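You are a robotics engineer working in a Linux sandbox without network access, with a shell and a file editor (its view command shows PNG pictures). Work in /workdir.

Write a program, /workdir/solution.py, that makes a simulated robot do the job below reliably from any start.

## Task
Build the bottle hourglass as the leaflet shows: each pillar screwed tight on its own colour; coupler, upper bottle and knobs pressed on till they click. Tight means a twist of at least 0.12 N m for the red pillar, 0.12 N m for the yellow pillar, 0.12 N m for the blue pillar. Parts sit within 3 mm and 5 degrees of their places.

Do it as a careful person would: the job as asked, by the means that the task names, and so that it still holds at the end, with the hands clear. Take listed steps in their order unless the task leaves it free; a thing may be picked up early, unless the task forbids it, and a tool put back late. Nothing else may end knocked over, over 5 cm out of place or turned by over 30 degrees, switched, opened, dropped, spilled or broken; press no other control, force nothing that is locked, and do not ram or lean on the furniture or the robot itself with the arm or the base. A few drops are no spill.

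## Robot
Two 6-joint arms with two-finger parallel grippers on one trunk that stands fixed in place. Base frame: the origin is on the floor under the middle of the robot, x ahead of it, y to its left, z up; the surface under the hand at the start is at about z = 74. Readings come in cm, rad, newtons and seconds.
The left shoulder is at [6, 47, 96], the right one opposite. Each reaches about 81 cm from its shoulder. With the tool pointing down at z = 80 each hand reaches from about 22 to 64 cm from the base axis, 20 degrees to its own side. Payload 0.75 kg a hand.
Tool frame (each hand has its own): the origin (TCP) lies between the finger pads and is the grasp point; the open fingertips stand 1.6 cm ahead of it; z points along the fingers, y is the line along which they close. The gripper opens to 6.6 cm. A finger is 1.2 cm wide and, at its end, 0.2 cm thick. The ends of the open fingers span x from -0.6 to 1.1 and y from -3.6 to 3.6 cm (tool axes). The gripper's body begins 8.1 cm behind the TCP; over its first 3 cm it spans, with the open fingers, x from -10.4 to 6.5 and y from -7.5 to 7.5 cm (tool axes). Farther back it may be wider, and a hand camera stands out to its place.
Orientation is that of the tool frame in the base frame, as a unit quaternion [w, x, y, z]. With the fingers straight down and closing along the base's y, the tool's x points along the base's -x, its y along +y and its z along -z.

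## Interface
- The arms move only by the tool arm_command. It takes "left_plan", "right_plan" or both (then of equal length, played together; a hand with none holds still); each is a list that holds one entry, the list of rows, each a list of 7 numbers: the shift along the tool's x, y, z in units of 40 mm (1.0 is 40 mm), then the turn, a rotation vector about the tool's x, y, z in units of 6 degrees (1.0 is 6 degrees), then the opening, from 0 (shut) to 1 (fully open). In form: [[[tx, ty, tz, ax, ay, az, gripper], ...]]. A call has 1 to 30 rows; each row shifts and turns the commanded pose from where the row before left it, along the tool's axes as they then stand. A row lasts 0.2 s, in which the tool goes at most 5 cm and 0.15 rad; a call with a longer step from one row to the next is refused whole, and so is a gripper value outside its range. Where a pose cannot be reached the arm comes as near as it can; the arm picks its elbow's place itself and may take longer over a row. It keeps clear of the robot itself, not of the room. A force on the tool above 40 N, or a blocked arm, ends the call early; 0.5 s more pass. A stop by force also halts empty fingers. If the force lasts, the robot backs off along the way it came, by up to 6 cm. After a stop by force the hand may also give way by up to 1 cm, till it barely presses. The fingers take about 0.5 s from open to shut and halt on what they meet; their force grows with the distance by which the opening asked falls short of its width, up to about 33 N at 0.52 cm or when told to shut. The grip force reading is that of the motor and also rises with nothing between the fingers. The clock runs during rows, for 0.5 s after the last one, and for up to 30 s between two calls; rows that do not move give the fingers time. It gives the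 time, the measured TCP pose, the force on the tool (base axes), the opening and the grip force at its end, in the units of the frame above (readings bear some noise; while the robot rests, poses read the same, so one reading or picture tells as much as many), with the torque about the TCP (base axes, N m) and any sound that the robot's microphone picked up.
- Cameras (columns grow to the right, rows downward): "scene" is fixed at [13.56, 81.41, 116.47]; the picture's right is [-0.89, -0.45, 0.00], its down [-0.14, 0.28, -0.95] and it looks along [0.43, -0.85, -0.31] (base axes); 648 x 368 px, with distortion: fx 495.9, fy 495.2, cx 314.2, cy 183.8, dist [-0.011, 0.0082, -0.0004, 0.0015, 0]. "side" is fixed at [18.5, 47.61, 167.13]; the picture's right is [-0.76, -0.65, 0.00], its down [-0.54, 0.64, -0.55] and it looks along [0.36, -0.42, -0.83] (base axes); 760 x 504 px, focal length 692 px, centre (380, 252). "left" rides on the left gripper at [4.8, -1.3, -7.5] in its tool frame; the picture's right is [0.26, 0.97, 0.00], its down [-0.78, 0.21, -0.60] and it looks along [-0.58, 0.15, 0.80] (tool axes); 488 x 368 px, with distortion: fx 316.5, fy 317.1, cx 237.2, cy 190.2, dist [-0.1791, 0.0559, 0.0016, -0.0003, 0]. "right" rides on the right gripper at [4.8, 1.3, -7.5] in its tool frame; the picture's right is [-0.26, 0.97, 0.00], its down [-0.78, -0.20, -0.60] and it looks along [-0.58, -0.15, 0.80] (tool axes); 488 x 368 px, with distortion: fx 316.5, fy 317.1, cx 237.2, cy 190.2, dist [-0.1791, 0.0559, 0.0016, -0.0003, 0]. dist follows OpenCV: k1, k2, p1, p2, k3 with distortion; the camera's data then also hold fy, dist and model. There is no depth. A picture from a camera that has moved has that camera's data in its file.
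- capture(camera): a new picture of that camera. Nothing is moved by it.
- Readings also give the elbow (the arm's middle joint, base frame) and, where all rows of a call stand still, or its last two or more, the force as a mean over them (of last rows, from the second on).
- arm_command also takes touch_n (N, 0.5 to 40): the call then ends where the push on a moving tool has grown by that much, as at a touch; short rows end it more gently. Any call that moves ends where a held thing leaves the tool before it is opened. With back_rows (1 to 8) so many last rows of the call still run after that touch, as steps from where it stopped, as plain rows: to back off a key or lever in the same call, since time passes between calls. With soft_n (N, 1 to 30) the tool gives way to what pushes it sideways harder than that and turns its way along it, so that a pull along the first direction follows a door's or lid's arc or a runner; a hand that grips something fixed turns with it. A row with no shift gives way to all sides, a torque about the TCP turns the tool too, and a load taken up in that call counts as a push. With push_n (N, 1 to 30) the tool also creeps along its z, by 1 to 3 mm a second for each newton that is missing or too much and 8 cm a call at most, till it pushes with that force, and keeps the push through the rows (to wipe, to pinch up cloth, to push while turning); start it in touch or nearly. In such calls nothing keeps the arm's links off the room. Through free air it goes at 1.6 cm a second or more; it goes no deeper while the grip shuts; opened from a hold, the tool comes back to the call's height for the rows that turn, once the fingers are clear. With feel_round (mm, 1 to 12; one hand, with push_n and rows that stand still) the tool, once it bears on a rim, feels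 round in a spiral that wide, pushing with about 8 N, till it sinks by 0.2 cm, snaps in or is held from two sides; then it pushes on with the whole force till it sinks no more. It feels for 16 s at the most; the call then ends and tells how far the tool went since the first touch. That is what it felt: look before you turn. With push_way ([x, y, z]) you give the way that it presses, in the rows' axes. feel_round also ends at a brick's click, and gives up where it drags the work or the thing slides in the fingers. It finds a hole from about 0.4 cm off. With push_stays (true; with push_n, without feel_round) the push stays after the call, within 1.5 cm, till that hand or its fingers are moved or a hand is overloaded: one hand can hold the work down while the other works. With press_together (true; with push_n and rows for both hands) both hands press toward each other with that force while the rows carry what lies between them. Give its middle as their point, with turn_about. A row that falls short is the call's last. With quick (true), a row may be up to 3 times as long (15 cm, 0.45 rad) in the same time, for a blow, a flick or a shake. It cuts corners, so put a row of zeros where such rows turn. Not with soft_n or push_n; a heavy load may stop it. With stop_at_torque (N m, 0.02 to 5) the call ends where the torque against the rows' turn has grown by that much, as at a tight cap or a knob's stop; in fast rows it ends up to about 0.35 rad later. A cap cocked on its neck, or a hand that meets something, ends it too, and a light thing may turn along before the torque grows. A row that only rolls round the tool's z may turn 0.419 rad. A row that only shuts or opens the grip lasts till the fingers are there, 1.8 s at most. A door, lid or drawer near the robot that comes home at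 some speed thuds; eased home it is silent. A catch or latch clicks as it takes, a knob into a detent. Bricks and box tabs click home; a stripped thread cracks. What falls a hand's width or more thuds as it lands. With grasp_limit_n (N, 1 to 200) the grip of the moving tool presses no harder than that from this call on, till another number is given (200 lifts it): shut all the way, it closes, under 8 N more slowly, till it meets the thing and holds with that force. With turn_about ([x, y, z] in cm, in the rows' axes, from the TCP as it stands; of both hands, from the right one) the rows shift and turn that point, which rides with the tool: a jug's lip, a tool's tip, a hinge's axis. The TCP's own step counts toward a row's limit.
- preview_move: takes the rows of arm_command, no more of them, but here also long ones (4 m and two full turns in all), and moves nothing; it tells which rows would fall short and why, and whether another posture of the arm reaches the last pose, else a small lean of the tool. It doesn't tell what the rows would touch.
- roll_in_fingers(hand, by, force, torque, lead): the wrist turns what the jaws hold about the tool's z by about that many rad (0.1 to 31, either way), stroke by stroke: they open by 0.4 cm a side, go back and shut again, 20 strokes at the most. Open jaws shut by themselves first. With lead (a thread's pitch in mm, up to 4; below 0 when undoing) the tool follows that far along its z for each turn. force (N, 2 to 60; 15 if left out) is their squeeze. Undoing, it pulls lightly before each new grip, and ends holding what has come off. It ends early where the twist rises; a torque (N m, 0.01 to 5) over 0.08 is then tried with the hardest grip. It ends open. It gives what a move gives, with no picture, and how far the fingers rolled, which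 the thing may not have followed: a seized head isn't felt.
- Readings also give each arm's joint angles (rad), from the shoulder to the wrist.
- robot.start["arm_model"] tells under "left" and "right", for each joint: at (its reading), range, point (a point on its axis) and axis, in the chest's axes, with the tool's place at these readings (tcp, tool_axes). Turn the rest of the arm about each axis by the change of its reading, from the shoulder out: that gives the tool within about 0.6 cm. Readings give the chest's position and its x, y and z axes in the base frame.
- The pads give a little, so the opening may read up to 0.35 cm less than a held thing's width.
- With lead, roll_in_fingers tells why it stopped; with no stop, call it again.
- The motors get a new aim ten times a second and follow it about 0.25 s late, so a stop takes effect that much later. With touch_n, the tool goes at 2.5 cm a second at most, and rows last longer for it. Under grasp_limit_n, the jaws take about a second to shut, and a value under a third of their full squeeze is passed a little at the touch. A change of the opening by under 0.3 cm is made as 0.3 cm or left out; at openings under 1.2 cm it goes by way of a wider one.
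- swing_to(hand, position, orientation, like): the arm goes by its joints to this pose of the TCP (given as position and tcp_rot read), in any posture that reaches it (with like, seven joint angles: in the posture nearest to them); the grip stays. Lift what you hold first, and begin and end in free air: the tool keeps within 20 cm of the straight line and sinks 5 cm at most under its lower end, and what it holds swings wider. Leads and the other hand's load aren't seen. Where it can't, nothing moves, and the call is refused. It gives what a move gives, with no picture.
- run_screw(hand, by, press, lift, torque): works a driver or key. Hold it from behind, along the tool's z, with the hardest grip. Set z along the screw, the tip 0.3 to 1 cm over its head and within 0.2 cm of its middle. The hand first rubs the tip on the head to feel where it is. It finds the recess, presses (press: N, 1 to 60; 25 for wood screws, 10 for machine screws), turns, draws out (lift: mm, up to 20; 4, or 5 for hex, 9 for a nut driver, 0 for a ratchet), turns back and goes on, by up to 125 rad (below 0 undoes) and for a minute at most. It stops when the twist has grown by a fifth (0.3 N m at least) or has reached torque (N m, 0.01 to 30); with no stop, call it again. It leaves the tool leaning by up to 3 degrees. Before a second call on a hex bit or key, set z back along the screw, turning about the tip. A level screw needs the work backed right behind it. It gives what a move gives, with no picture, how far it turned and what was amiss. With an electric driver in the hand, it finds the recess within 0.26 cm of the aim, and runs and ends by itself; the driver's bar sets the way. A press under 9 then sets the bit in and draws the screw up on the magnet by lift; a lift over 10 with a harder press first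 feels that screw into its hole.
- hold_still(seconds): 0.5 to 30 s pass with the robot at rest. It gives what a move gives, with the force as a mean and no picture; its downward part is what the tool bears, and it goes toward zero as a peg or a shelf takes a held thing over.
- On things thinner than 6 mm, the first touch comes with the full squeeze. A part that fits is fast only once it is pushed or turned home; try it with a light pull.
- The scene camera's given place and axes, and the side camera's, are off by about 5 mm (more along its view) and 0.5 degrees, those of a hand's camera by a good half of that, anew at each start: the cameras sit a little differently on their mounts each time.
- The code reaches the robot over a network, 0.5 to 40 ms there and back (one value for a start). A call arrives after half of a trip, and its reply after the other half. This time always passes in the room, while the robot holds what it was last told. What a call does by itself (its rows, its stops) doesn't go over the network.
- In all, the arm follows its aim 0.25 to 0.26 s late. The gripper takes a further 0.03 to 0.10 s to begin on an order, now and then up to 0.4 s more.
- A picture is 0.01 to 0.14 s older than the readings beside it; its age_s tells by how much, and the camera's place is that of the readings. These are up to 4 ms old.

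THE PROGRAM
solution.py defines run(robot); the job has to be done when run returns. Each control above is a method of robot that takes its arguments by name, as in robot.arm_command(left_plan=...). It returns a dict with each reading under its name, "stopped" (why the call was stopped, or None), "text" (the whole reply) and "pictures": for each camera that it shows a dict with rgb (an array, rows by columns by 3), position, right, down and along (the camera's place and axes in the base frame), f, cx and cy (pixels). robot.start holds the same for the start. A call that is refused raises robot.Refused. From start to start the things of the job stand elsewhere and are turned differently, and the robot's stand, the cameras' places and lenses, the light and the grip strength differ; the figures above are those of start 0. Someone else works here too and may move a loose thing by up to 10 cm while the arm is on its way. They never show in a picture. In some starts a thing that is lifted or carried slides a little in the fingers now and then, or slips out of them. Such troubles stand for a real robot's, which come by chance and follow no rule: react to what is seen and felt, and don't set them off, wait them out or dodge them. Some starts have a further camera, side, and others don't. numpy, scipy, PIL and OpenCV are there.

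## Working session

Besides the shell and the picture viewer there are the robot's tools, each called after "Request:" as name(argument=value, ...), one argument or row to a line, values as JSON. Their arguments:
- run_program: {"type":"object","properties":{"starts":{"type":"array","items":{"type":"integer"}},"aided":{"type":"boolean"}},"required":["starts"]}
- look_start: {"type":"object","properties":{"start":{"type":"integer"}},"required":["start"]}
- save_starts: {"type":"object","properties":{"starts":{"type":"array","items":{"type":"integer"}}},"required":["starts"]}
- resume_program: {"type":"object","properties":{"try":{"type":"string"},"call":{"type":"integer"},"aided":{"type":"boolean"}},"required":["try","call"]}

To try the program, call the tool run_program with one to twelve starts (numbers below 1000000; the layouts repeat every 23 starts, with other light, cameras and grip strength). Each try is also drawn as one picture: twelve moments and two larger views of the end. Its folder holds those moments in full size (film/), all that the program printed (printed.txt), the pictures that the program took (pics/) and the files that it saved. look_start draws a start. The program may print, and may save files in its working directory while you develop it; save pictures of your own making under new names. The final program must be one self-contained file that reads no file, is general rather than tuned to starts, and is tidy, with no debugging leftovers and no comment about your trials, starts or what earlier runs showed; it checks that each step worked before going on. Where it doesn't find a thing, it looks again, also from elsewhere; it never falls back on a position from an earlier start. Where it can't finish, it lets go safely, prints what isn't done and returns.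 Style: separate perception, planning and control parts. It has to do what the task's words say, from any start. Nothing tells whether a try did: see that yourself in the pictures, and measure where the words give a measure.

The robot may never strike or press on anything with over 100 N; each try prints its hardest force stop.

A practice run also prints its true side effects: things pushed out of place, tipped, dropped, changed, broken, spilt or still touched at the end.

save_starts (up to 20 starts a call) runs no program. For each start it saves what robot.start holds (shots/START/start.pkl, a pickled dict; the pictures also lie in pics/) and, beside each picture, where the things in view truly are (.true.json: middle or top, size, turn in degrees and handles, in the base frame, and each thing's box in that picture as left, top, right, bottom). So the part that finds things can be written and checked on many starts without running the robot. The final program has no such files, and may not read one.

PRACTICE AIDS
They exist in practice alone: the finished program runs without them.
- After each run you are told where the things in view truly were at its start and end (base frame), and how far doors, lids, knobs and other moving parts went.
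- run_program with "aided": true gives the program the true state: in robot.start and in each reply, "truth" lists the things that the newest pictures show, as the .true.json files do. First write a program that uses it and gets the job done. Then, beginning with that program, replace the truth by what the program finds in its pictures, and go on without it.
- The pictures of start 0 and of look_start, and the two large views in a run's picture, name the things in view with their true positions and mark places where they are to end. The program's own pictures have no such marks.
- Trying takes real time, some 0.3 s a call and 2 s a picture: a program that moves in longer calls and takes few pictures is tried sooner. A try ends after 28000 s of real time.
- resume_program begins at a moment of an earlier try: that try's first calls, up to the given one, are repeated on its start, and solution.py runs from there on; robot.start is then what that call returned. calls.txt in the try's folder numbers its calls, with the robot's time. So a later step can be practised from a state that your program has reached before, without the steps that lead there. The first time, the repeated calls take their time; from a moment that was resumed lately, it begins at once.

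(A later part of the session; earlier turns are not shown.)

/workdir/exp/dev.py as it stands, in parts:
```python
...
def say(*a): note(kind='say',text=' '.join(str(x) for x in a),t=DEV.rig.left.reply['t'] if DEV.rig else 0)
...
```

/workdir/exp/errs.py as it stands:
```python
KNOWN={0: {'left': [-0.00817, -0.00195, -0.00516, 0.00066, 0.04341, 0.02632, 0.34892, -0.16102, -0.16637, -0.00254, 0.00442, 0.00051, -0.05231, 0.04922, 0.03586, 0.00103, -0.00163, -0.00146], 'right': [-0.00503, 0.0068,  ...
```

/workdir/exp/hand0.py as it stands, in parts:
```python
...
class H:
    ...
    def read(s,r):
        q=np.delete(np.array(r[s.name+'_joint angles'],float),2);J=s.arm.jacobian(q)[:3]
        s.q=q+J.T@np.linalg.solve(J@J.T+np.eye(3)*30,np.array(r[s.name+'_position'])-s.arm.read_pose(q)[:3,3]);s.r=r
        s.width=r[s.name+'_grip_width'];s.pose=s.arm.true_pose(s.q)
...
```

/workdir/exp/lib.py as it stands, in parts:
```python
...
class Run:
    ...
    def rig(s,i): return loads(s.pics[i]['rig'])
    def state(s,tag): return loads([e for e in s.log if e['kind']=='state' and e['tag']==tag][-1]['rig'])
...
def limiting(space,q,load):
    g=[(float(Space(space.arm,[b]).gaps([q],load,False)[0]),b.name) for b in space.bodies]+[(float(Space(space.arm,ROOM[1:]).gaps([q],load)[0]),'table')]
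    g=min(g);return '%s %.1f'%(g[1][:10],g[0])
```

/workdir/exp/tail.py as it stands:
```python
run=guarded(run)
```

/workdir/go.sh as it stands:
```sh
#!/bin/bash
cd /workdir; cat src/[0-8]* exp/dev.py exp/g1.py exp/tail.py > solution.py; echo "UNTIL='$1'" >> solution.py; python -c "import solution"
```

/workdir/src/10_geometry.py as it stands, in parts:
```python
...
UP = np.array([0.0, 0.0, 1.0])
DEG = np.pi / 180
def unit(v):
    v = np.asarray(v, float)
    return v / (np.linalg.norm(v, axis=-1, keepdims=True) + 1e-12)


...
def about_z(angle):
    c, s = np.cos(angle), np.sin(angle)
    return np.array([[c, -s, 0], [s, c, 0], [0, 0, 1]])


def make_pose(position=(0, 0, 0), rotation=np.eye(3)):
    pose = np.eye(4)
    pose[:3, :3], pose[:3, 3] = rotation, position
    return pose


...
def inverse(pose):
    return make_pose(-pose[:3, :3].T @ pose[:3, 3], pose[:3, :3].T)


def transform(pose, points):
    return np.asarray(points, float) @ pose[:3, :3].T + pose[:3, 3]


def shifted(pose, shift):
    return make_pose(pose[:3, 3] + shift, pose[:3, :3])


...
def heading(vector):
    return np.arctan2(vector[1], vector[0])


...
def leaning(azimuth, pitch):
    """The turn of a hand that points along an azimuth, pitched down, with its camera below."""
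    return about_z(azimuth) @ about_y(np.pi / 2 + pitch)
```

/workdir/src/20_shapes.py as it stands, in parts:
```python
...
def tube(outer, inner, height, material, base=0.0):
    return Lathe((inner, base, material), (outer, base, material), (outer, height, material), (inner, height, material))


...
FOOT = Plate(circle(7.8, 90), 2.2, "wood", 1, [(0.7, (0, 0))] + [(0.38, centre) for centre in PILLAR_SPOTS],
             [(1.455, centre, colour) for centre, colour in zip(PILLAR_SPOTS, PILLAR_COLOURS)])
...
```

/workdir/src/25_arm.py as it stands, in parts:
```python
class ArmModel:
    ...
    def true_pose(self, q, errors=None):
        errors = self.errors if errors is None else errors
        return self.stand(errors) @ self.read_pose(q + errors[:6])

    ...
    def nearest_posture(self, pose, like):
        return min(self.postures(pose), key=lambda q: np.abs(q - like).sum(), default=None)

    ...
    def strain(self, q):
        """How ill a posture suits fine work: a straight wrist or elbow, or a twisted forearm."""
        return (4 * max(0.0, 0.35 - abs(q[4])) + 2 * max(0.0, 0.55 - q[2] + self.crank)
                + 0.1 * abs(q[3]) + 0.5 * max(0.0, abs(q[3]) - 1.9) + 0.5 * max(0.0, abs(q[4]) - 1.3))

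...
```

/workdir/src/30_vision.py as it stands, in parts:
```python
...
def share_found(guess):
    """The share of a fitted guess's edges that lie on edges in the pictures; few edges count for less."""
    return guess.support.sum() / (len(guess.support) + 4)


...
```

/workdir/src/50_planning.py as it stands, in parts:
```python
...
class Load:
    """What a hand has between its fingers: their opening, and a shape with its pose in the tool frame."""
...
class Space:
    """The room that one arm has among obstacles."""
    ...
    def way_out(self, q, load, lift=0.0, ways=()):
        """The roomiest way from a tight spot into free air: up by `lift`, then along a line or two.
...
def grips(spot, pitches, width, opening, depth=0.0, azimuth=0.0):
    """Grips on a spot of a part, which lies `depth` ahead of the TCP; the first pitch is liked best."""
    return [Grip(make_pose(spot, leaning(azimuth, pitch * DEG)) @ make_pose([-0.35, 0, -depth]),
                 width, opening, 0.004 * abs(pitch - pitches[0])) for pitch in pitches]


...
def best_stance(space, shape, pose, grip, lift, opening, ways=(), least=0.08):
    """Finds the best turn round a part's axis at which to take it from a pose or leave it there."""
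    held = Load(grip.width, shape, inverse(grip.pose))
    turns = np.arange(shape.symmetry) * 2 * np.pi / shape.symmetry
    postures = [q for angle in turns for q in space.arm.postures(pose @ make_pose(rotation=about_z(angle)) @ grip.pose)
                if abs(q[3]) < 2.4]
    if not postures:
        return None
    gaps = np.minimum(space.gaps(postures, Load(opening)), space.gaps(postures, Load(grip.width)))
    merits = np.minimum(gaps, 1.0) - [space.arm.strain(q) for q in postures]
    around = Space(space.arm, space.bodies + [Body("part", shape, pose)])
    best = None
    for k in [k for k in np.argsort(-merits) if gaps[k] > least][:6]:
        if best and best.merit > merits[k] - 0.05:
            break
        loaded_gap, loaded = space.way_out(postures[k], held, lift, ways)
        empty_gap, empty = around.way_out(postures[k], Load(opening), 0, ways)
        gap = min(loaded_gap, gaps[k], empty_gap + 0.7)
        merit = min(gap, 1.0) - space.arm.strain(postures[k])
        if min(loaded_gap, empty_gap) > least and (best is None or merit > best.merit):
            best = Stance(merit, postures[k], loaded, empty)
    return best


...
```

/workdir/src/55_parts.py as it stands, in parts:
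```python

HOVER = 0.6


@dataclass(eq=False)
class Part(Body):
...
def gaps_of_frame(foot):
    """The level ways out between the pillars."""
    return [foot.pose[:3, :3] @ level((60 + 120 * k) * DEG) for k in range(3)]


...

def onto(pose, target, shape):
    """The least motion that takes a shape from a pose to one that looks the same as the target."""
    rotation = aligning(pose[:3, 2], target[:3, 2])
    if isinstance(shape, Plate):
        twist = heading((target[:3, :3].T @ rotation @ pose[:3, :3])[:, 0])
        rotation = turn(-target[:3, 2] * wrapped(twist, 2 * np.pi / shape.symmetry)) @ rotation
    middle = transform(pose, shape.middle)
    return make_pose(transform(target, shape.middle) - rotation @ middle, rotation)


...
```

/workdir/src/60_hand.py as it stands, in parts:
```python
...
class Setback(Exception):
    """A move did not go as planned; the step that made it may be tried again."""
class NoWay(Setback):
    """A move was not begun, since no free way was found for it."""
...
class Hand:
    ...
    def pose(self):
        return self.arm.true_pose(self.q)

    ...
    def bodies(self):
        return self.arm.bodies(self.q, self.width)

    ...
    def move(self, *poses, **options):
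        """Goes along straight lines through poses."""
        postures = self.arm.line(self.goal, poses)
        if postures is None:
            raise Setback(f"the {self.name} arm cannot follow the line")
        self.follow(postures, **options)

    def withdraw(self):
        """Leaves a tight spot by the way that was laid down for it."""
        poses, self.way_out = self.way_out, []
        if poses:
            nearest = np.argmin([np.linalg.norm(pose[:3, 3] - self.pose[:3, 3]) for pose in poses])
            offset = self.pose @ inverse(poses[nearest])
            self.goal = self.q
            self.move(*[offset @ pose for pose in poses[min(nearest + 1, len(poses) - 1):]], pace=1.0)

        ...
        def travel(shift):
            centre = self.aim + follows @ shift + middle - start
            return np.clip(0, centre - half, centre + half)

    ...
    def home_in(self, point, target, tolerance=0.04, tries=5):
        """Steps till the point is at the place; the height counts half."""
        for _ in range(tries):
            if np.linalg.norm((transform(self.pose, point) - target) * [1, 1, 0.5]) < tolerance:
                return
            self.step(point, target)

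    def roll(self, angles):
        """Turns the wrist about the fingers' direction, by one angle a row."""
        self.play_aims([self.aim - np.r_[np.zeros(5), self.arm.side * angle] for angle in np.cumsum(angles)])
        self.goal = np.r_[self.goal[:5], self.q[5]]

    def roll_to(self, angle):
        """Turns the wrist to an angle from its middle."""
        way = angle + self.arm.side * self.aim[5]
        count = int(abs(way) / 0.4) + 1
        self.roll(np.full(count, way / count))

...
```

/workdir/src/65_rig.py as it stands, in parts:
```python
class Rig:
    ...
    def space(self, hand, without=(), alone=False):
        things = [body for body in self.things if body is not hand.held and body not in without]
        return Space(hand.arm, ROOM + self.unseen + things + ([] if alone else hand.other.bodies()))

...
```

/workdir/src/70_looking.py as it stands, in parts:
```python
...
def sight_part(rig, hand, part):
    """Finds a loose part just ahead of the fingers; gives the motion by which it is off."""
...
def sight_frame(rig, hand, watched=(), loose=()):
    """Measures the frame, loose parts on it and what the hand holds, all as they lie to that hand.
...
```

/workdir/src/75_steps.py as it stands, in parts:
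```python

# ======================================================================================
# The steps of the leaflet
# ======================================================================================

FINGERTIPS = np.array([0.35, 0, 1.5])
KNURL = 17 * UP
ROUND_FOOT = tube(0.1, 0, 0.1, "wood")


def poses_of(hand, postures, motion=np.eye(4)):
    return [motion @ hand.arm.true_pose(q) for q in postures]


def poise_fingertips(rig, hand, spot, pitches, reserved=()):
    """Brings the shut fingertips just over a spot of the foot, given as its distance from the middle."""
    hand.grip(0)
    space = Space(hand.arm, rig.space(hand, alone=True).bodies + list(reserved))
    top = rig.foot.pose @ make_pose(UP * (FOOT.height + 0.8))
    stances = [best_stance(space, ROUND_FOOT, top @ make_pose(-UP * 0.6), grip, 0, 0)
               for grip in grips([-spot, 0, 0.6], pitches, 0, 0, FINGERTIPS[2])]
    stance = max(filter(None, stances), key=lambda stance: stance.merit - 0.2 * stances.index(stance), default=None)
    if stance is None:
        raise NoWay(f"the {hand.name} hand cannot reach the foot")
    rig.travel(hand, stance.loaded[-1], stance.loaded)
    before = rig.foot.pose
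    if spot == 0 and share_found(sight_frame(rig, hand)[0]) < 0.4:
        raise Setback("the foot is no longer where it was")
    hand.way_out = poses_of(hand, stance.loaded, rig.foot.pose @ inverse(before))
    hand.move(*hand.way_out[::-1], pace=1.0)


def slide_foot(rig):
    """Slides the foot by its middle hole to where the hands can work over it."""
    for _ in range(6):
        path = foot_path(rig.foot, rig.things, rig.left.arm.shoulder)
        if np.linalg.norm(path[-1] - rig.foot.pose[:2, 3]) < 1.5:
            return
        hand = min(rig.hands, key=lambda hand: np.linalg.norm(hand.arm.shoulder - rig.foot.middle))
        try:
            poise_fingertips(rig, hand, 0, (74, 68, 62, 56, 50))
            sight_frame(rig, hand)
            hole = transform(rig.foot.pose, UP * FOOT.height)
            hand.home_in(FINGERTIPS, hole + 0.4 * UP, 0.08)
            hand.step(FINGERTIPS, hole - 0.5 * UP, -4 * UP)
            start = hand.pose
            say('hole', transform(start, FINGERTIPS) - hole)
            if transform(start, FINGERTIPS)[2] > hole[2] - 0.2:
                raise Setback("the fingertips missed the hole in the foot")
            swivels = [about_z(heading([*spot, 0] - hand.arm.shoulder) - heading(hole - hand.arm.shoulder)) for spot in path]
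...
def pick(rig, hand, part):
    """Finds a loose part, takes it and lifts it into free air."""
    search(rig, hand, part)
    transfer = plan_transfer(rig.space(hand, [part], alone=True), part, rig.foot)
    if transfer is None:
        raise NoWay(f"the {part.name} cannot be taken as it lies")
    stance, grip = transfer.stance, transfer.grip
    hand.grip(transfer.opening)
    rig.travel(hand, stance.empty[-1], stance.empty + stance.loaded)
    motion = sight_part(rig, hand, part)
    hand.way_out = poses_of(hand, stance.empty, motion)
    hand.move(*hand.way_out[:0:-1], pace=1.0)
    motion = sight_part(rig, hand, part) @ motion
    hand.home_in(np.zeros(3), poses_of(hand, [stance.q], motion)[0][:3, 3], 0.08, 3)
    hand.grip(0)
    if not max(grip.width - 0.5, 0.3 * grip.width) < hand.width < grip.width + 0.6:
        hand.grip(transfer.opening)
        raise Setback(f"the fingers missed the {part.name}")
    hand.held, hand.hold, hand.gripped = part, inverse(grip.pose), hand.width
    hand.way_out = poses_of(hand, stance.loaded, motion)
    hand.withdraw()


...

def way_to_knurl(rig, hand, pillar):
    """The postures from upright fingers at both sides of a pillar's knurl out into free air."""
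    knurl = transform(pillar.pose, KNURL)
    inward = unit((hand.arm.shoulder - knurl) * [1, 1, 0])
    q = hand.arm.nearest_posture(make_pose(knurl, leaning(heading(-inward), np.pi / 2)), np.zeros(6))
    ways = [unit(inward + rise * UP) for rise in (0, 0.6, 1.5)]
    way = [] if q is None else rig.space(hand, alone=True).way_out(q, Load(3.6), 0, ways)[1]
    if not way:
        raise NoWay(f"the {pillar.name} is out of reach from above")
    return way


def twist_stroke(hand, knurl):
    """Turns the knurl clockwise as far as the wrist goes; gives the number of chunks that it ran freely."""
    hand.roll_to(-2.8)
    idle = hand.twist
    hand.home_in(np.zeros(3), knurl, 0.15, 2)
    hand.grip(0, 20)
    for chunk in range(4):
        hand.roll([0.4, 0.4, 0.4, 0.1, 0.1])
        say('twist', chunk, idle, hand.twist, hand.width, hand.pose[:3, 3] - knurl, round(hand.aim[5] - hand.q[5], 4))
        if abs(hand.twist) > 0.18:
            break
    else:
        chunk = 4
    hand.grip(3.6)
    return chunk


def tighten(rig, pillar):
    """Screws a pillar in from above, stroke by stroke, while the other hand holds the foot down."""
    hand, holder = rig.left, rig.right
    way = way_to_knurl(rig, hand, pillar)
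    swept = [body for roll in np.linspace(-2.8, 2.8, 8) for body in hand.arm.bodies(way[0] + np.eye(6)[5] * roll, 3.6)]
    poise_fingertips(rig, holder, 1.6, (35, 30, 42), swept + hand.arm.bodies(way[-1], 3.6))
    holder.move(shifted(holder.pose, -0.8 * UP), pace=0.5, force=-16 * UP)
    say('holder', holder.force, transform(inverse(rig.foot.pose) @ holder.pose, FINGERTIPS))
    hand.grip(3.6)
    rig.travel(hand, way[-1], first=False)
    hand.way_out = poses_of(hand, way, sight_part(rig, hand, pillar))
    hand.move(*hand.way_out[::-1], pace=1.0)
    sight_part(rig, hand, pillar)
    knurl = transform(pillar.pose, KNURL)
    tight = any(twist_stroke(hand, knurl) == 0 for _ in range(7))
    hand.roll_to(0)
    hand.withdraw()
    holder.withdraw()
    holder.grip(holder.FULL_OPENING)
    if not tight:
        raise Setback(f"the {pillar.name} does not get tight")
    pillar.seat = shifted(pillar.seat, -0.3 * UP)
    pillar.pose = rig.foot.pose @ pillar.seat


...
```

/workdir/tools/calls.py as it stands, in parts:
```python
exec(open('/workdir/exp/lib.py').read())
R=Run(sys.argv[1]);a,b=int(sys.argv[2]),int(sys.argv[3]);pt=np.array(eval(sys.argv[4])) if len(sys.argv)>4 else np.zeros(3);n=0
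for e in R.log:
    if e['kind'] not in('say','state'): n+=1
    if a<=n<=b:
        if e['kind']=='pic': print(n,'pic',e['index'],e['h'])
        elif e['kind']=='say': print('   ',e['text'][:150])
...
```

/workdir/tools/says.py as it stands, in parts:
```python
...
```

```bash
cd /workdir; python - <<'E'
p='src/75_steps.py';s=open(p).read()
a=s.index('def poise_fingertips');b=s.index('def slide_foot')
s=s[:a]+'''def slide_foot'''+s[b+len('def slide_foot'):]
s=s.replace('''ROUND_FOOT = tube(0.1, 0, 0.1, "wood")
''','').replace('''FINGERTIPS = np.array([0.35, 0, 1.5])
KNURL = 17 * UP
''','')
s=s.replace('''            poise_fingertips(rig, hand, 0, (74, 68, 62, 56, 50))
''','''            way = way_onto_foot(rig.space(hand, alone=True), rig.foot, [0], (74, 68, 62, 56, 50))
            hand.grip(0)
            rig.travel(hand, way[-1], way)
            before = rig.foot.pose
            if share_found(sight_frame(rig, hand)[0]) < 0.4:
                raise Setback("the foot is no longer where it was")
            hand.go_in(way, rig.foot.pose @ inverse(before))
''')
a=s.index('def poses_of');b=s.index('def slide_foot')
s=s[:a]+s[b:]
a=s.index('def way_to_knurl');b=s.index('def twist_stroke')
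s=s[:a]+s[b:]
a=s.index('    way = way_to_knurl(rig, hand, pillar)');b=s.index('    knurl = transform(pillar.pose, KNURL)\n    tight')
s=s[:a]+'''    way = way_to_knurl(rig.space(hand, alone=True), pillar)
    swept = [body for roll in np.linspace(-2.8, 2.8, 8) for body in hand.arm.bodies(way[0] + np.eye(6)[5] * roll, 3.6)]
    room = Space(holder.arm, rig.space(holder, alone=True).bodies + swept + hand.arm.bodies(way[-1], 3.6))
    descent = way_onto_foot(room, rig.foot, (2.5, 4, 5), (30, 36, 27))
    holder.grip(0)
    rig.travel(holder, descent[-1], descent)
    holder.go_in(descent)
    holder.move(shifted(holder.pose, -0.8 * UP), pace=0.5, force=-16 * UP)
    say('holder', holder.force, transform(inverse(rig.foot.pose) @ holder.pose, FINGERTIPS))
    hand.grip(3.6)
    rig.travel(hand, way[-1], first=False)
    hand.go_in(way, sight_part(rig, hand, pillar))
    sight_part(rig, hand, pillar)
'''+s[b:]
s=s.replace('''    hand.way_out = poses_of(hand, stance.empty, motion)
    hand.move(*hand.way_out[:0:-1], pace=1.0)
''','''    hand.go_in(stance.empty, motion)
''')
s=s.replace('poses_of(hand, ','hand.poses_at(')
open(p,'w').write(s)
p='src/60_hand.py';s=open(p).read()
s=s.replace('''    def withdraw(self):''','''    def poses_at(self, postures, motion=np.eye(4)):
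        return [motion @ self.arm.true_pose(q) for q in postures]

    def go_in(self, way_out, motion=np.eye(4)):
        """Enters a tight spot backwards along the postures of a way out, which has moved by a motion."""
        self.way_out = self.poses_at(way_out, motion)
        self.move(*self.way_out[::-1], pace=1.0)

    def withdraw(self):''')
open(p,'w').write(s)
p='src/55_parts.py';s=open(p).read()
s=s.replace('''HOVER = 0.6
''','''HOVER = 0.6
FINGERTIPS = np.array([0.35, 0, 1.5])
KNURL = 17 * UP
''')
s=s.replace('''def onto(''','''def way_onto_foot(space, foot, radii, pitches):
    """The postures from shut fingertips just over the foot, at one of some radii, out into free air."""
    speck, best = tube(0.1, 0, 0.1, "wood"), (-np.inf, None)
    for rank, (radius, pitch) in enumerate(itertools.product(radii, pitches)):
        grip = grips([-radius, 0, 0.8 + FOOT.height], [pitch], 0, 0, FINGERTIPS[2])[0]
        stance = best[0] < 0.3 - 0.05 * rank and best_stance(space, speck, foot.pose, grip, 0, 0, gaps_of_frame(foot))
        if stance and stance.merit - 0.05 * rank > best[0]:
            best = stance.merit - 0.05 * rank, stance.loaded
    if best[1] is None:
        raise NoWay(f"the {space.arm.name} hand cannot reach the foot")
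    return best[1]


def way_to_knurl(space, pillar):
    """The postures from upright fingers at both sides of a pillar's knurl out into free air."""
    knurl = transform(pillar.pose, KNURL)
    inward = unit((space.arm.shoulder - knurl) * [1, 1, 0])
    q = space.arm.nearest_posture(make_pose(knurl, leaning(heading(-inward), np.pi / 2)), np.zeros(6))
    way = [] if q is None else space.way_out(q, Load(3.6), 0, [unit(inward + rise * UP) for rise in (0, 0.6, 1.5)])[1]
    if not way:
        raise NoWay(f"the {pillar.name} is out of reach from above")
    return way


def onto(''')
open(p,'w').write(s)
p='src/50_planning.py';s=open(p).read()
s=s.replace('''    held = Load(grip.width, shape, inverse(grip.pose))
''','''    held = Load(grip.width, shape if grip.width else None, inverse(grip.pose))
''')
open(p,'w').write(s)
E
cat > exp/d2.py <<'E'
exec(open('/workdir/exp/lib.py').read())
R=Run('029_start0');rig=R.state('mounted red pillar');hand,holder=rig.hands
for xy in ((32.4,5),(35,3)):
  for yaw in range(0,360,20):
    rig.foot.pose=make_pose([*xy,74],about_z(yaw*DEG));o=[]
    for p in rig.parts[:3]: p.pose=None
    for pillar in rig.parts[:3]:
        pillar.pose=rig.foot.pose@pillar.seat
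        try:
            way=way_to_knurl(rig.space(hand,alone=True),pillar)
            swept = [body for roll in np.linspace(-2.8, 2.8, 8) for body in hand.arm.bodies(way[0] + np.eye(6)[5] * roll, 3.6)]
            room = Space(holder.arm, rig.space(holder, alone=True).bodies + swept + hand.arm.bodies(way[-1], 3.6))
            d = way_onto_foot(room, rig.foot, (2.5, 4, 5), (30, 36, 27));P=holder.arm.true_pose(d[0]);tip=transform(P,FINGERTIPS)
            o.append('R%.1f az%3d p%d d%.1f s%.1f %s'%(np.hypot(*(tip[:2]-xy)),heading(P[:,2])/DEG,round(np.arcsin(-P[2,2])/DEG),np.hypot(*(tip-pillar.pose[:3,3])[:2]),holder.arm.strain(d[0]),limiting(room,d[0],Load(0))))
        except NoWay as e: o.append(str(e))
    print(xy,yaw,o)
print(time.process_time())
E
python exp/d2.py
```

```text
(32.4, 5) 0 ['R2.5 az 67 p30 d7.0 s0.0 foot 0.4', 'R2.5 az 67 p30 d7.4 s0.0 foot 0.4', 'R2.5 az127 p30 d5.2 s0.1 foot 0.4']
(32.4, 5) 20 ['R2.5 az 64 p30 d7.6 s0.0 foot 0.4', 'R2.5 az 64 p30 d6.7 s0.0 foot 0.4', 'R2.5 az132 p30 d4.5 s0.1 foot 0.4']
(32.4, 5) 40 ['R2.5 az 70 p30 d7.9 s0.0 foot 0.4', 'R2.5 az 70 p30 d6.1 s0.0 foot 0.4', 'R4.0 az 69 p30 d2.9 s0.0 foot 0.4']
(32.4, 5) 60 ['R2.5 az 67 p30 d8.1 s0.0 foot 0.4', 'R2.5 az 67 p30 d5.2 s0.0 foot 0.4', 'R2.5 az 67 p30 d4.5 s0.0 foot 0.4']
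(32.4, 5) 80 ['R2.5 az 64 p30 d8.0 s0.0 foot 0.4', 'R2.5 az 72 p30 d4.5 s0.0 foot 0.4', 'R2.5 az 64 p30 d5.5 s0.0 foot 0.4']
(32.4, 5) 100 ['R2.5 az 69 p30 d7.9 s0.0 foot 0.4', 'R2.5 az130 p30 d6.1 s0.1 foot 0.4', 'R2.5 az 77 p30 d5.8 s0.1 foot 0.4']
(32.4, 5) 120 ['R2.5 az 67 p30 d7.4 s0.0 foot 0.4', 'R2.5 az127 p30 d5.2 s0.1 foot 0.4', 'R2.5 az127 p30 d4.5 s0.1 foot 0.4']
(32.4, 5) 140 ['R2.5 az 64 p30 d6.7 s0.0 foot 0.4', 'R2.5 az132 p30 d4.5 s0.1 foot 0.4', 'R2.5 az124 p30 d5.5 s0.1 foot 0.4']
(32.4, 5) 160 ['R2.5 az 69 p30 d6.1 s0.0 foot 0.4', 'R4.0 az 69 p30 d2.9 s0.0 foot 0.4', 'R2.5 az 55 p36 d8.0 s0.0 robot plat 0.4']
(32.4, 5) 180 ['R2.5 az 67 p30 d5.2 s0.0 foot 0.4', 'R2.5 az 67 p30 d4.5 s0.0 foot 0.4', 'R2.5 az 67 p30 d8.1 s0.0 foot 0.4']
(32.4, 5) 200 ['R2.5 az 72 p30 d4.5 s0.0 foot 0.4', 'R2.5 az 64 p30 d5.5 s0.0 foot 0.4', 'R2.5 az 64 p30 d8.0 s0.0 foot 0.4']
(32.4, 5) 220 ['R2.5 az129 p30 d6.1 s0.1 foot 0.4', 'R2.5 az 77 p30 d5.8 s0.1 foot 0.4', 'R2.5 az 77 p30 d8.0 s0.1 foot 0.4']
(32.4, 5) 240 ['R2.5 az127 p30 d5.2 s0.1 foot 0.4', 'R2.5 az127 p30 d4.5 s0.1 foot 0.4', 'R2.5 az127 p30 d8.1 s0.1 foot 0.4']
(32.4, 5) 260 ['R2.5 az132 p30 d4.5 s0.1 foot 0.4', 'R2.5 az124 p30 d5.5 s0.1 foot 0.4', 'R2.5 az124 p30 d8.0 s0.1 foot 0.4']
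(32.4, 5) 280 ['R4.0 az 69 p30 d2.9 s0.0 foot 0.4', 'R2.5 az 54 p36 d8.0 s0.0 robot plat 0.4', 'R2.5 az 69 p30 d6.1 s0.0 red pillar 0.3']
(32.4, 5) 300 ['R2.5 az 67 p30 d4.5 s0.0 foot 0.4', 'R2.5 az 67 p30 d8.1 s0.0 foot 0.4', 'R2.5 az 67 p30 d5.2 s0.0 foot 0.4']
(32.4, 5) 320 ['R2.5 az 64 p30 d5.5 s0.0 foot 0.4', 'R2.5 az 64 p30 d8.0 s0.0 foot 0.4', 'R2.5 az 72 p30 d4.5 s0.0 foot 0.4']
(32.4, 5) 340 ['R2.5 az 70 p30 d6.1 s0.0 foot 0.4', 'R2.5 az 70 p30 d7.9 s0.0 foot 0.4', 'R2.5 az122 p30 d5.8 s0.1 foot 0.4']
(35, 3) 0 ['R2.5 az 59 p30 d7.2 s0.0 foot 0.4', 'R2.5 az 59 p30 d7.2 s0.0 foot 0.4', 'R2.5 az127 p30 d5.2 s0.1 foot 0.4']
(35, 3) 20 ['R2.5 az 57 p30 d7.7 s0.0 foot 0.4', 'R2.5 az 57 p30 d6.4 s0.0 foot 0.4', 'R2.5 az132 p30 d4.5 s0.2 foot 0.4']
(35, 3) 40 ['R2.5 az 62 p30 d8.0 s0.0 foot 0.4', 'R2.5 az 62 p30 d5.8 s0.0 foot 0.4', 'the blue pillar is out of reach from above']
(35, 3) 60 ['R2.5 az 59 p30 d8.1 s0.0 foot 0.4', 'R2.5 az 59 p30 d4.9 s0.0 foot 0.4', 'the blue pillar is out of reach from above']
(35, 3) 80 ['R2.5 az 57 p30 d8.0 s0.0 foot 0.4', 'R2.5 az 64 p30 d4.2 s0.0 foot 0.4', 'the blue pillar is out of reach from above']
(35, 3) 100 ['R2.5 az 62 p30 d7.7 s0.0 foot 0.4', 'R2.5 az122 p30 d5.8 s0.1 foot 0.4', 'R2.5 az 77 p30 d5.8 s0.1 foot 0.4']
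(35, 3) 120 ['R2.5 az 59 p30 d7.2 s0.0 foot 0.4', 'R2.5 az127 p30 d5.2 s0.1 foot 0.4', 'R2.5 az127 p30 d4.5 s0.1 foot 0.4']
(35, 3) 140 ['R2.5 az 57 p30 d6.4 s0.0 foot 0.4', 'R2.5 az132 p30 d4.5 s0.2 foot 0.4', 'R2.5 az124 p30 d5.5 s0.1 foot 0.4']
(35, 3) 160 ['R2.5 az 62 p30 d5.8 s0.0 foot 0.4', 'the yellow pillar is out of reach from above', 'R2.5 az 62 p30 d8.0 s0.0 foot 0.4']
(35, 3) 180 ['R2.5 az 59 p30 d4.9 s0.0 foot 0.4', 'the yellow pillar is out of reach from above', 'R2.5 az 59 p30 d8.1 s0.0 foot 0.4']
(35, 3) 200 ['R2.5 az 64 p30 d4.2 s0.0 foot 0.4', 'the yellow pillar is out of reach from above', 'R2.5 az 57 p30 d8.0 s0.0 foot 0.4']
(35, 3) 220 ['R2.5 az122 p30 d5.8 s0.1 foot 0.4', 'R2.5 az 77 p30 d5.8 s0.1 foot 0.4', 'R2.5 az 77 p30 d8.0 s0.1 foot 0.4']
(35, 3) 240 ['R2.5 az127 p30 d5.2 s0.1 foot 0.4', 'R2.5 az127 p30 d4.5 s0.1 foot 0.4', 'R2.5 az127 p30 d8.1 s0.1 foot 0.4']
(35, 3) 260 ['R2.5 az132 p30 d4.5 s0.2 foot 0.4', 'R2.5 az124 p30 d5.5 s0.1 foot 0.4', 'R2.5 az124 p30 d8.0 s0.1 foot 0.4']
(35, 3) 280 ['the red pillar is out of reach from above', 'R2.5 az 62 p30 d8.0 s0.0 foot 0.4', 'R2.5 az 62 p30 d5.8 s0.0 foot 0.4']
(35, 3) 300 ['the red pillar is out of reach from above', 'R2.5 az 59 p30 d8.1 s0.0 foot 0.4', 'R2.5 az 59 p30 d4.9 s0.0 foot 0.4']
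(35, 3) 320 ['the red pillar is out of reach from above', 'R2.5 az 57 p30 d8.0 s0.0 foot 0.4', 'R2.5 az 64 p30 d4.2 s0.0 foot 0.4']
(35, 3) 340 ['R2.5 az 62 p30 d6.4 s0.0 foot 0.4', 'R2.5 az 62 p30 d7.7 s0.0 foot 0.4', 'R2.5 az122 p30 d5.8 s0.1 foot 0.4']
43.455850998
```

```bash
cd /workdir; ./go.sh 'mounted sand bottle'
```

```text
(no output)
```

Request:
resume_program(
  try="029_start0",
  call=172,
  aided=true,
)

```text
start 0: the program ran to its end; ended at 262 s after 45 calls; force stops 0; side effects: hourglass foot is still touched; hourglass red is still touched; picture: runs/034_start0/film.png
truly, at the start (base frame, cm): hourglass foot middle [48.5, -2.0, 75.1], turned -175.0 degrees; brass collar middle [55.7, 34.2, 75.0], turned -33.0 degrees; brass collar middle [52.1, 29.6, 75.0], turned 156.0 degrees; brass collar middle [59.3, 28.3, 75.0], turned 40.0 degrees; three-armed yoke middle [51.6, 18.5, 76.0], turned 90.0 degrees; cork cup middle [56.2, -39.0, 75.7], turned 158.0 degrees; cork cup middle [44.2, -34.7, 75.7], turned -88.0 degrees; sand-filled mini bottle middle [58.0, -21.0, 79.1], turned -74.0 degrees; red pillar middle [65.0, 24.0, 86.0], turned -90.0 degrees; ball knob middle [60.5, 20.6, 75.7], turned -84.0 degrees; yellow pillar middle [65.0, 16.0, 86.0], turned -90.0 degrees; ball knob middle [39.0, 24.1, 75.1], turned 58.0 degrees; blue pillar middle [65.0, 32.0, 86.0], turned -90.0 degrees; ball knob middle [64.8, 38.4, 75.1], turned -118.0 degrees; neck coupler middle [64.7, -35.6, 76.1], turned -172.0 degrees; empty mini bottle middle [60.6, -29.7, 79.1], turned -83.0 degrees
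truly, at the end (base frame, cm): hourglass foot middle [32.5, 4.6, 75.8], turned -174.0 degrees; brass collar middle [55.7, 34.2, 75.0], turned -33.0 degrees; brass collar middle [52.1, 29.6, 75.0], turned 156.0 degrees; brass collar middle [59.3, 28.3, 75.0], turned 40.0 degrees; three-armed yoke middle [51.6, 18.5, 76.0], turned 90.0 degrees; cork cup middle [56.2, -39.0, 75.7], turned 158.0 degrees; cork cup middle [44.2, -34.7, 75.7], turned -88.0 degrees; sand-filled mini bottle middle [58.0, -21.0, 79.1], turned -74.0 degrees; red pillar middle [33.8, -2.1, 86.8], turned -132.0 degrees; ball knob middle [60.5, 20.6, 75.7], turned -84.0 degrees; yellow pillar middle [65.0, 16.0, 86.0], turned -90.0 degrees; ball knob middle [39.0, 24.1, 75.1], turned 58.0 degrees; blue pillar middle [65.0, 32.0, 86.0], turned -90.0 degrees; ball knob middle [64.8, 38.4, 75.1], turned -118.0 degrees; empty mini bottle middle [60.6, -29.7, 79.1], turned -83.0 degrees; frame parts tray middle [55.5, 24.0, 76.1], turned -90.0 degrees
resumed /workdir/runs/029_start0 mounted red pillar 0.009
lf,control,**a)
         ~~~~~^^^^^^^^^^^^^^^^^^
  File "solution.py", line 1506, in call
    raise Setback(f"the {self.name} arm was {self.reply['stopped']}")
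<run_path>.Setback: the left arm was stopped in row 4 (left hand): the held thing left the tool; the commanded pose is now the measured one
```

```bash
cd /workdir; python tools/says.py '034_start0' | cut -c1-400 | grep -v 'twist . -0.0. 0.\(0\|1[0-3]\|1 \)'
```

```text
== 034_start0
 196 holder [-1.2 -2.3 29. ] [3.5 2.45 2.76]
 210 twist 0 -0.1 0.11 2.05 [-0.11 -0.13 0.4 ] -0.0079
 211 twist 1 -0.1 0.12 2.05 [ 0.08 -0.04 0.38] -0.0079
 212 twist 2 -0.1 0.1 2.05 [0.2 0.08 0.36] -0.0049
 214 twist 3 -0.1 0.12 2.05 [ 0.14 -0.08 0.33] -0.0069
 237 twist 0 -0.1 0.1 2.09 [-0.04 -0. 0.03] -0.0083
 239 twist 1 -0.1 0.07 2.09 [-0.02 0.05 0.01] -0.0043
 240 twist 2 -0.1 0.1 2.09 [-0.01 0.08 0. ] -0.0083
 242 twist 3 -0.1 0.1 2.09 [ 0. 0.03 -0.01] -0.0053
 252 twist 1 -0.02 0.28 2.05 [-0.11 0.2 -0.28] -0.009
 260 twist 0 -0.04 0.17 1.37 [-1.08 -0.77 -0.25] -0.0089
 262 SETBACK the left arm was stopped in row 4 (left hand): the held thing left the tool; the commanded pose is now the measured one
 262 EXC ~~~~~~~~~^^^^^^^^^^^^^^^^^^^^^^^^^^^ / File "solution.py", line 1625, in roll / self.play_aims([self.aim - np.r_[np.zeros(5), self.arm.side * angle] for angle in np.cumsum(angles)]) / ~~~~~~~~~~~~~~^^^^^^^^^^^^^^^^^^^^^^^^^^^^^^^^^^^^^^^^^^^^^^^^^^^^^^^^^^^^^^^^^^^^^^^^^^^^^^^^^^^^^^^ / File "solution.py", line 1517, in play_aims / self.call(self.robot.arm_command, **{self.name + "_plan":
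 262 cpu 2.550946919
 262 # end (call 45, pic 1)
```

```bash
cd /workdir; python tools/calls.py 034_start0 1 6 '[.35,0,1.5]'| cut -c1-150; python tools/calls.py 034_start0 34 46 | cut -c1-150; python - <<'E'
exec(open('/workdir/exp/lib.py').read())
R=Run('034_start0')
for e in R.log:
    if 'r' in e and e['r']['t']>240: r=e['r'];print(r['t'],r['right_position'],r['right_wrist_force'],r['left_wrist_torque'],r['left_gripper_force'],r['left_joint angles'][6])
E
ls runs/034_start0/film
```

```text
1 190 r rows [32.26 -5.55 78.45] lag [ -3  26   0 -18  -4  10] F [ 1  2 -4] w 0.0 
2 191 r swing [32.7  -5.75 82.59] lag [0 0 0 0 0 0] F [-8 -5  2] w 0.0 
3 192 r swing [35.79 -0.03 78.09] lag [0 0 0 0 0 0] F [-8 -6  4] w 0.0 
4 193 r rows [34.76  1.91 77.08] lag [ -3   8  15 -14  -2   5] F [-7 -7  5] w 0.0 
5 196 r rows [35.14  1.76 76.77] lag [  0 -42 -15  69  28   4] F [-1 -2 29] w 0.0 
    holder [-1.2 -2.3 29. ] [3.5  2.45 2.76]
6 197 l rows [31.44  1.94 91.46] lag [  4  25   4  18   4 -20] F [ 1 -4 -4] w 3.46 
34 242 l rows [32.98 -0.29 92.86] lag [-4 24  7  0 -2  5] F [-2  6  0] w 2.09 
    twist 3 -0.1 0.1 2.09 [ 0.    0.03 -0.01] -0.0053
35 243 l rows [32.89 -0.23 93.01] lag [-4 24  2  0  7  3] F [-4  9 -2] w 3.56 
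36 246 l rows [32.9  -0.29 92.88] lag [ -4  25   5   1   1 -20] F [ 6 -8  2] w 3.56 
37 249 l rows [32.97 -0.23 92.59] lag [ -5  24  17   0 -10  -6] F [  6 -12   2] w 2.05 
38 250 l rows [32.98 -0.21 92.58] lag [-5 25 14  0 -7  1] F [-6 10 -2] w 2.05 
    twist 0 -0.02 0.07 2.05 [ 0.01  0.11 -0.29] -0.001
39 252 l rows [32.86 -0.11 92.59] lag [-3 26 12 -2  2  9] F [-3  3  0] w 2.05 
    twist 1 -0.02 0.28 2.05 [-0.11  0.2  -0.28] -0.009
40 253 l rows [32.89 -0.21 92.6 ] lag [-4 27 11  0 -2 -3] F [ 1 -3  0] w 3.64 
41 255 l rows [32.82 -0.19 92.74] lag [ -3  26   7   0   5 -16] F [-4  6 -3] w 3.64 
42 256 l rows [32.98 -0.4  92.63] lag [ 3 12 14 -1  5 -5] F [-6 12 -2] w 3.64 
43 258 l rows [33.04 -0.63 92.62] lag [ 3 13 13  1 -6 -5] F [  4 -11   6] w 2.05 
44 260 l rows [31.89 -1.09 92.62] lag [22 17  7 11  7  9] F [-4  1  1] w 1.37 
    twist 0 -0.04 0.17 1.37 [-1.08 -0.77 -0.25] -0.0089
    SETBACK the left arm was stopped in row 4 (left hand): the held thing left the tool; the commanded pose is now the measured one
45 262 l rows [32.74 -0.51 92.61] lag [0 0 0 0 0 0] F [-4  8 -2] w 0.0 stopped in row 4 (left hand): the held thing left the tool; the commanded pose 
    EXC  ~~~~~~~~~^^^^^^^^^^^^^^^^^^^^^^^^^^^ /   File "solution.py", line 1625, in roll /     self.play_aims([self.aim - np.r_[np.zeros(5), self.arm.
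    cpu 2.550946919
240.2 [35.0, 0.26, 77.66] [0.2, 1.6, 27.0] [-0.26, -0.05, 0.1] 18.2 -1.386
241.7 [35.0, 0.26, 77.66] [0.2, 0.2, 28.5] [-0.19, -0.1, 0.1] 18.4 -2.789
243.0 [35.01, 0.26, 77.66] [0.1, 0.1, 27.3] [-0.08, -0.07, 0.06] 0.1 -2.791
246.3 [35.01, 0.26, 77.66] [0.8, 0.3, 28.5] [0.12, 0.02, -0.02] 0.0 2.78
248.8 [35.02, 0.26, 77.66] [-0.5, 0.3, 28.9] [0.13, 0.01, 0.07] 18.5 2.794
250.3 [35.01, 0.26, 77.66] [-0.4, 0.2, 29.2] [-0.24, -0.14, 0.07] 18.5 1.401
251.8 [35.02, 0.26, 77.66] [0.2, 0.7, 29.0] [-0.15, -0.06, 0.28] 18.9 0.009
253.1 [35.02, 0.26, 77.66] [-0.3, 0.1, 27.4] [0.14, 0.0, 0.07] 0.0 -0.003
255.2 [35.02, 0.26, 77.66] [-0.8, -0.3, 28.4] [-0.1, -0.09, -0.04] 0.0 2.784
256.1 [35.02, 0.26, 77.66] [0.4, 0.2, 28.2] [0.12, 0.0, 0.02] 0.1 2.789
258.4 [35.03, 0.26, 77.65] [0.0, -0.7, 27.9] [0.19, 0.14, 0.04] 18.6 2.789
259.9 [35.09, 0.24, 77.68] [0.1, -0.6, 29.7] [-0.12, -0.04, 0.17] 17.4 1.403
261.5 [35.66, 0.0, 77.75] [-0.1, -0.1, 0.5] [-0.09, -0.12, -0.04] 25.9 0.201
00_186s.png
01_187s.png
02_187s.png
03_197s.png
04_208s.png
05_220s.png
06_220s.png
07_233s.png
08_246s.png
09_260s.png
10_260s.png
11_262s.png
```

View /workdir/runs/034_start0/film.png

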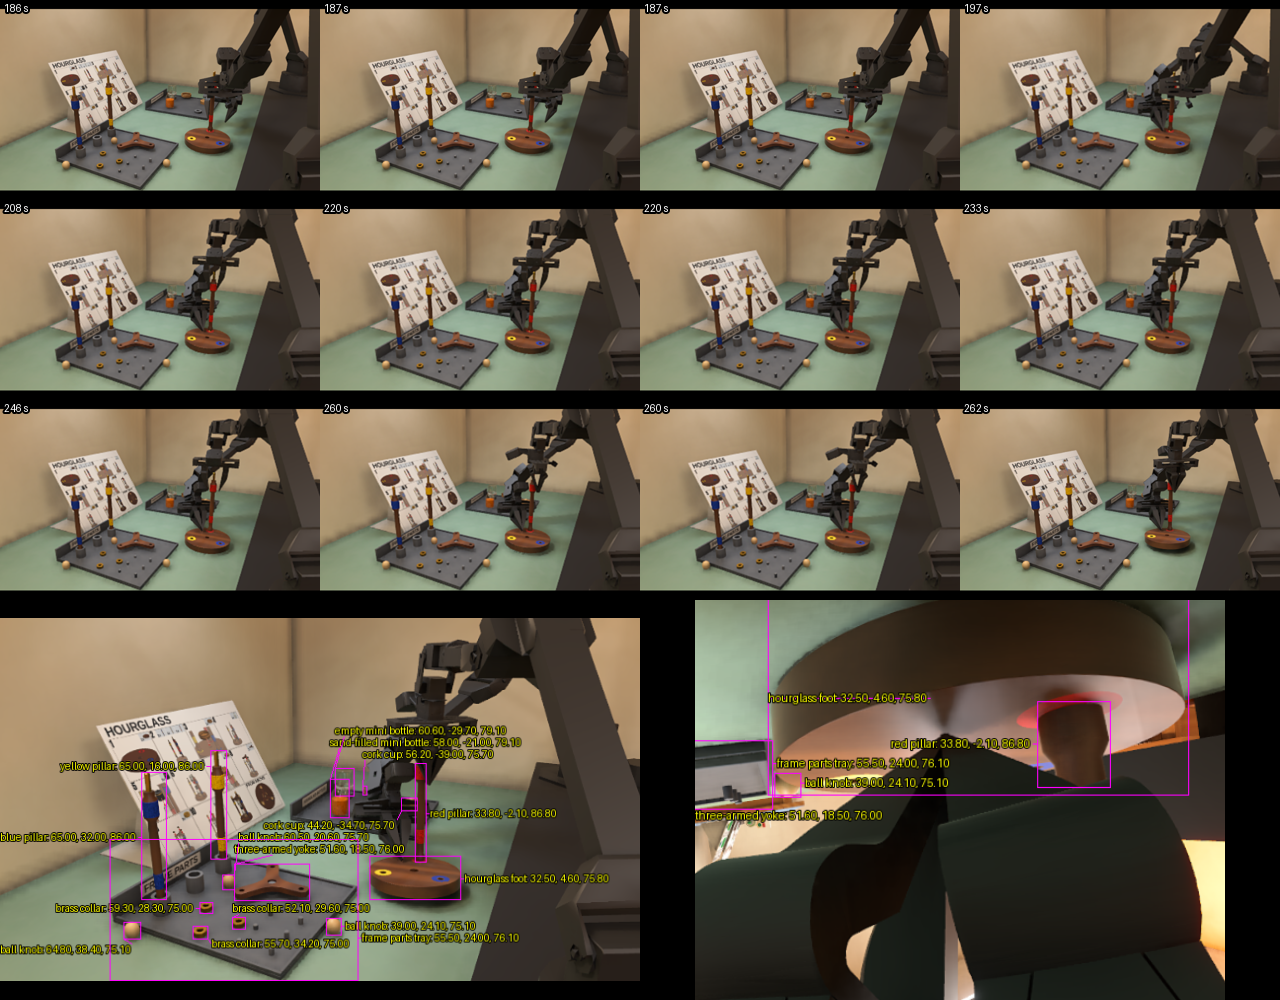

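```bash
cd /workdir; python - <<'E'
p='src/75_steps.py';s=open(p).read()
a=s.index('def twist_stroke');b=s.index('def tighten')
s=s[:a]+'''def twist_stroke(hand, knurl, chunks):
    """Takes the knurl anew and turns it clockwise, chunk by chunk; tells whether it came up hard."""
    hand.home_in(np.zeros(3), knurl, 0.15, 2)
    hand.grip(0, 22)
    width, hard = hand.width, False
    if abs(width - 2.05) > 0.35:
        raise Setback("the fingers missed the knurl")
    for chunk in chunks:
        hand.roll(chunk)
        hard = abs(hand.twist) > HARD_TWIST
        say('twist', hand.twist, hand.width, hand.pose[:3, 3] - knurl, round(hand.aim[5] - hand.q[5], 4))
        if hard or hand.width < width - 0.15:
            break
    hand.grip(3.6)
    return hard


def screw_in(hand, knurl):
    """Turns till the twist is hard twice in a row, the second time over enough of a turn for the pads to slip."""
    for _ in range(7):
        hand.roll_to(-2.8)
        if twist_stroke(hand, knurl, [(0.4, 0.2, 0.1)] * 8):
            hand.roll_to(0)
            if twist_stroke(hand, knurl, [(0.12, 0.12, 0.08)]):
                return True
    return False


'''+s[b:]
s=s.replace('''    knurl = transform(pillar.pose, KNURL)
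    tight = any(twist_stroke(hand, knurl) == 0 for _ in range(7))
''','''    tight = screw_in(hand, transform(pillar.pose, KNURL))
''').replace('force=-16 * UP','force=-14 * UP').replace('''# ======================================================================================

''','''# ======================================================================================

HARD_TWIST = 0.17
''',1)
open(p,'w').write(s)
E
head -12 src/75_steps.py; ./go.sh 'mounted sand bottle'
```

```text
# ======================================================================================
# The steps of the leaflet
# ======================================================================================

HARD_TWIST = 0.17


def slide_foot(rig):
    """Slides the foot by its middle hole to where the hands can work over it."""
    for _ in range(6):
```

Request:
resume_program(
  try="029_start0",
  call=172,
  aided=true,
)

```text
start 0: the program ran to its end; ended at 435 s after 192 calls; force stops 0; side effects: hourglass blue is still touched; picture: runs/035_start0/film.png
truly, at the start (base frame, cm): hourglass foot middle [48.5, -2.0, 75.1], turned -175.0 degrees; brass collar middle [55.7, 34.2, 75.0], turned -33.0 degrees; brass collar middle [52.1, 29.6, 75.0], turned 156.0 degrees; brass collar middle [59.3, 28.3, 75.0], turned 40.0 degrees; three-armed yoke middle [51.6, 18.5, 76.0], turned 90.0 degrees; cork cup middle [56.2, -39.0, 75.7], turned 158.0 degrees; cork cup middle [44.2, -34.7, 75.7], turned -88.0 degrees; sand-filled mini bottle middle [58.0, -21.0, 79.1], turned -74.0 degrees; red pillar middle [65.0, 24.0, 86.0], turned -90.0 degrees; ball knob middle [60.5, 20.6, 75.7], turned -84.0 degrees; yellow pillar middle [65.0, 16.0, 86.0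], turned -90.0 degrees; ball knob middle [39.0, 24.1, 75.1], turned 58.0 degrees; blue pillar middle [65.0, 32.0, 86.0], turned -90.0 degrees; ball knob middle [64.8, 38.4, 75.1], turned -118.0 degrees; neck coupler middle [64.7, -35.6, 76.1], turned -172.0 degrees; empty mini bottle middle [60.6, -29.7, 79.1], turned -83.0 degrees
truly, at the end (base frame, cm): hourglass foot middle [32.5, 4.9, 75.1], turned -172.0 degrees; brass collar middle [55.7, 34.2, 75.0], turned -33.0 degrees; brass collar middle [52.1, 29.6, 75.0], turned 156.0 degrees; brass collar middle [59.3, 28.3, 75.0], turned 40.0 degrees; three-armed yoke middle [51.6, 18.5, 76.0], turned 90.0 degrees; cork cup middle [56.2, -39.0, 75.7], turned 158.0 degrees; cork cup middle [44.2, -34.7, 75.7], turned -88.0 degrees; sand-filled mini bottle middle [58.0, -21.0, 79.1], turned -74.0 degrees; red pillar middle [33.3, -0.6, 86.8], turned -120.0 degrees; ball knob middle [60.5, 20.6, 75.7], turned -84.0 degrees; yellow pillar middle [36.9, 8.4, 86.8], turned -103.0 degrees; ball knob middle [39.0, 24.1, 75.1], turned 58.0 degrees; blue pillar middle [27.4, 6.9, 88.2], turned -132.0 degrees; ball knob middle [64.8, 38.4, 75.1], turned -118.0 degrees; empty mini bottle middle [60.6, -29.7, 79.1], turned -83.0 degrees; frame parts tray middle [55.5, 24.0, 76.1], turned -90.0 degrees
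resumed /workdir/runs/029_start0 mounted red pillar 0.009
", line 2120, in _logged
    try: _call(self,control,**a)
         ~~~~~^^^^^^^^^^^^^^^^^^
  File "solution.py", line 1495, in call
    raise Setback(f"the {self.name} arm refused a move: {refusal}") from refusal
<run_path>.Setback: the right arm refused a move: it found no way there; nothing moved
```

```bash
cd /workdir; python tools/says.py '035_start0' | cut -c1-400 | grep -v 'twist 0.\(0\|1[0-3]\|1 \)'
```

```text
== 035_start0
 196 holder [-1.5 -3.2 28. ] [3.49 2.46 2.77]
 260 twist 0.29 2.05 [0.06 0. 0.17] -0.0146
 266 twist 0.21 2.05 [-0.04 0.06 0.11] -0.003
 274 TRUTH red pillar (([32.4, 4.7, 75.1]), 0, -174.0) [('red pill', [0.5, -5.6, 11.7], 0)]
 274 # tight red pillar (call 63, pic 1)
 292 # picked yellow pillar (call 79, pic 5)
 315 enter [0. 0. 0.] [ 0.1 0.21 -0.48]
 316 press 2.0 [ 0.11 0.22 -0.02] [ 1. -3.2 4. ] 1.22 False
 316 press 4.0 [ 0.08 0.37 -0. ] [ 4.9 -3.8 -2.4] 1.22 False
 320 seated yellow pillar 0.8280114622067162 [-0.09 0.14 -0.01 0. 0.01 0. ]
 320 TRUTH yellow pillar (([32.4, 4.9, 75.1]), 0, -171.0) [('red pill', [0.8, -5.5, 11.7], 0), ('yellow p', [4.4, 3.5, 12.0], 0)]
 320 # mounted yellow pillar (call 106, pic 11)
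 333 holder [-1.8 -3.9 20.4] [ 1.66 -1.48 2.57]
 399 twist 0.14 2.05 [0.1 0.12 0.13] -0.0046
 400 twist 0.22 2.05 [ 0.15 -0. 0.14] -0.0086
 405 twist 0.24 2.09 [0.12 0.12 0.16] -0.015
 413 TRUTH yellow pillar (([32.5, 4.9, 75.1]), 0, -172.0) [('red pill', [0.8, -5.5, 11.7], 0), ('yellow p', [4.4, 3.5, 11.7], 0)]
 413 # tight yellow pillar (call 172, pic 13)
 429 # picked blue pillar (call 186, pic 17)
 435 SETBACK the right arm refused a move: it found no way there; nothing moved
 435 EXC m(self.play.aim_for(q, self.way)) / ~~~~~~~~~~~~~~^^^^^^^^^^^^^^^^^^^^^^^^^^^^^^^^ / File "solution.py", line 1521, in swing_aim / self.call(self.robot.swing_to, hand=self.name, position=pose[:3, 3].tolist(), / ~~~~~~~~~^^^^^^^^^^^^^^^^^^^^^^^^^^^^^^^^^^^^^^^^^^^^^^^^^^^^^^^^^^^^^^^^^^^^ / orientation=np.roll(Rotation.from_matrix(pose[:3, :3]).as_quat(), 1).tolist(), / ^^^^^^^^^^^^^^^^^^^
 435 cpu 10.762129428
 435 # end (call 192, pic 18)
```

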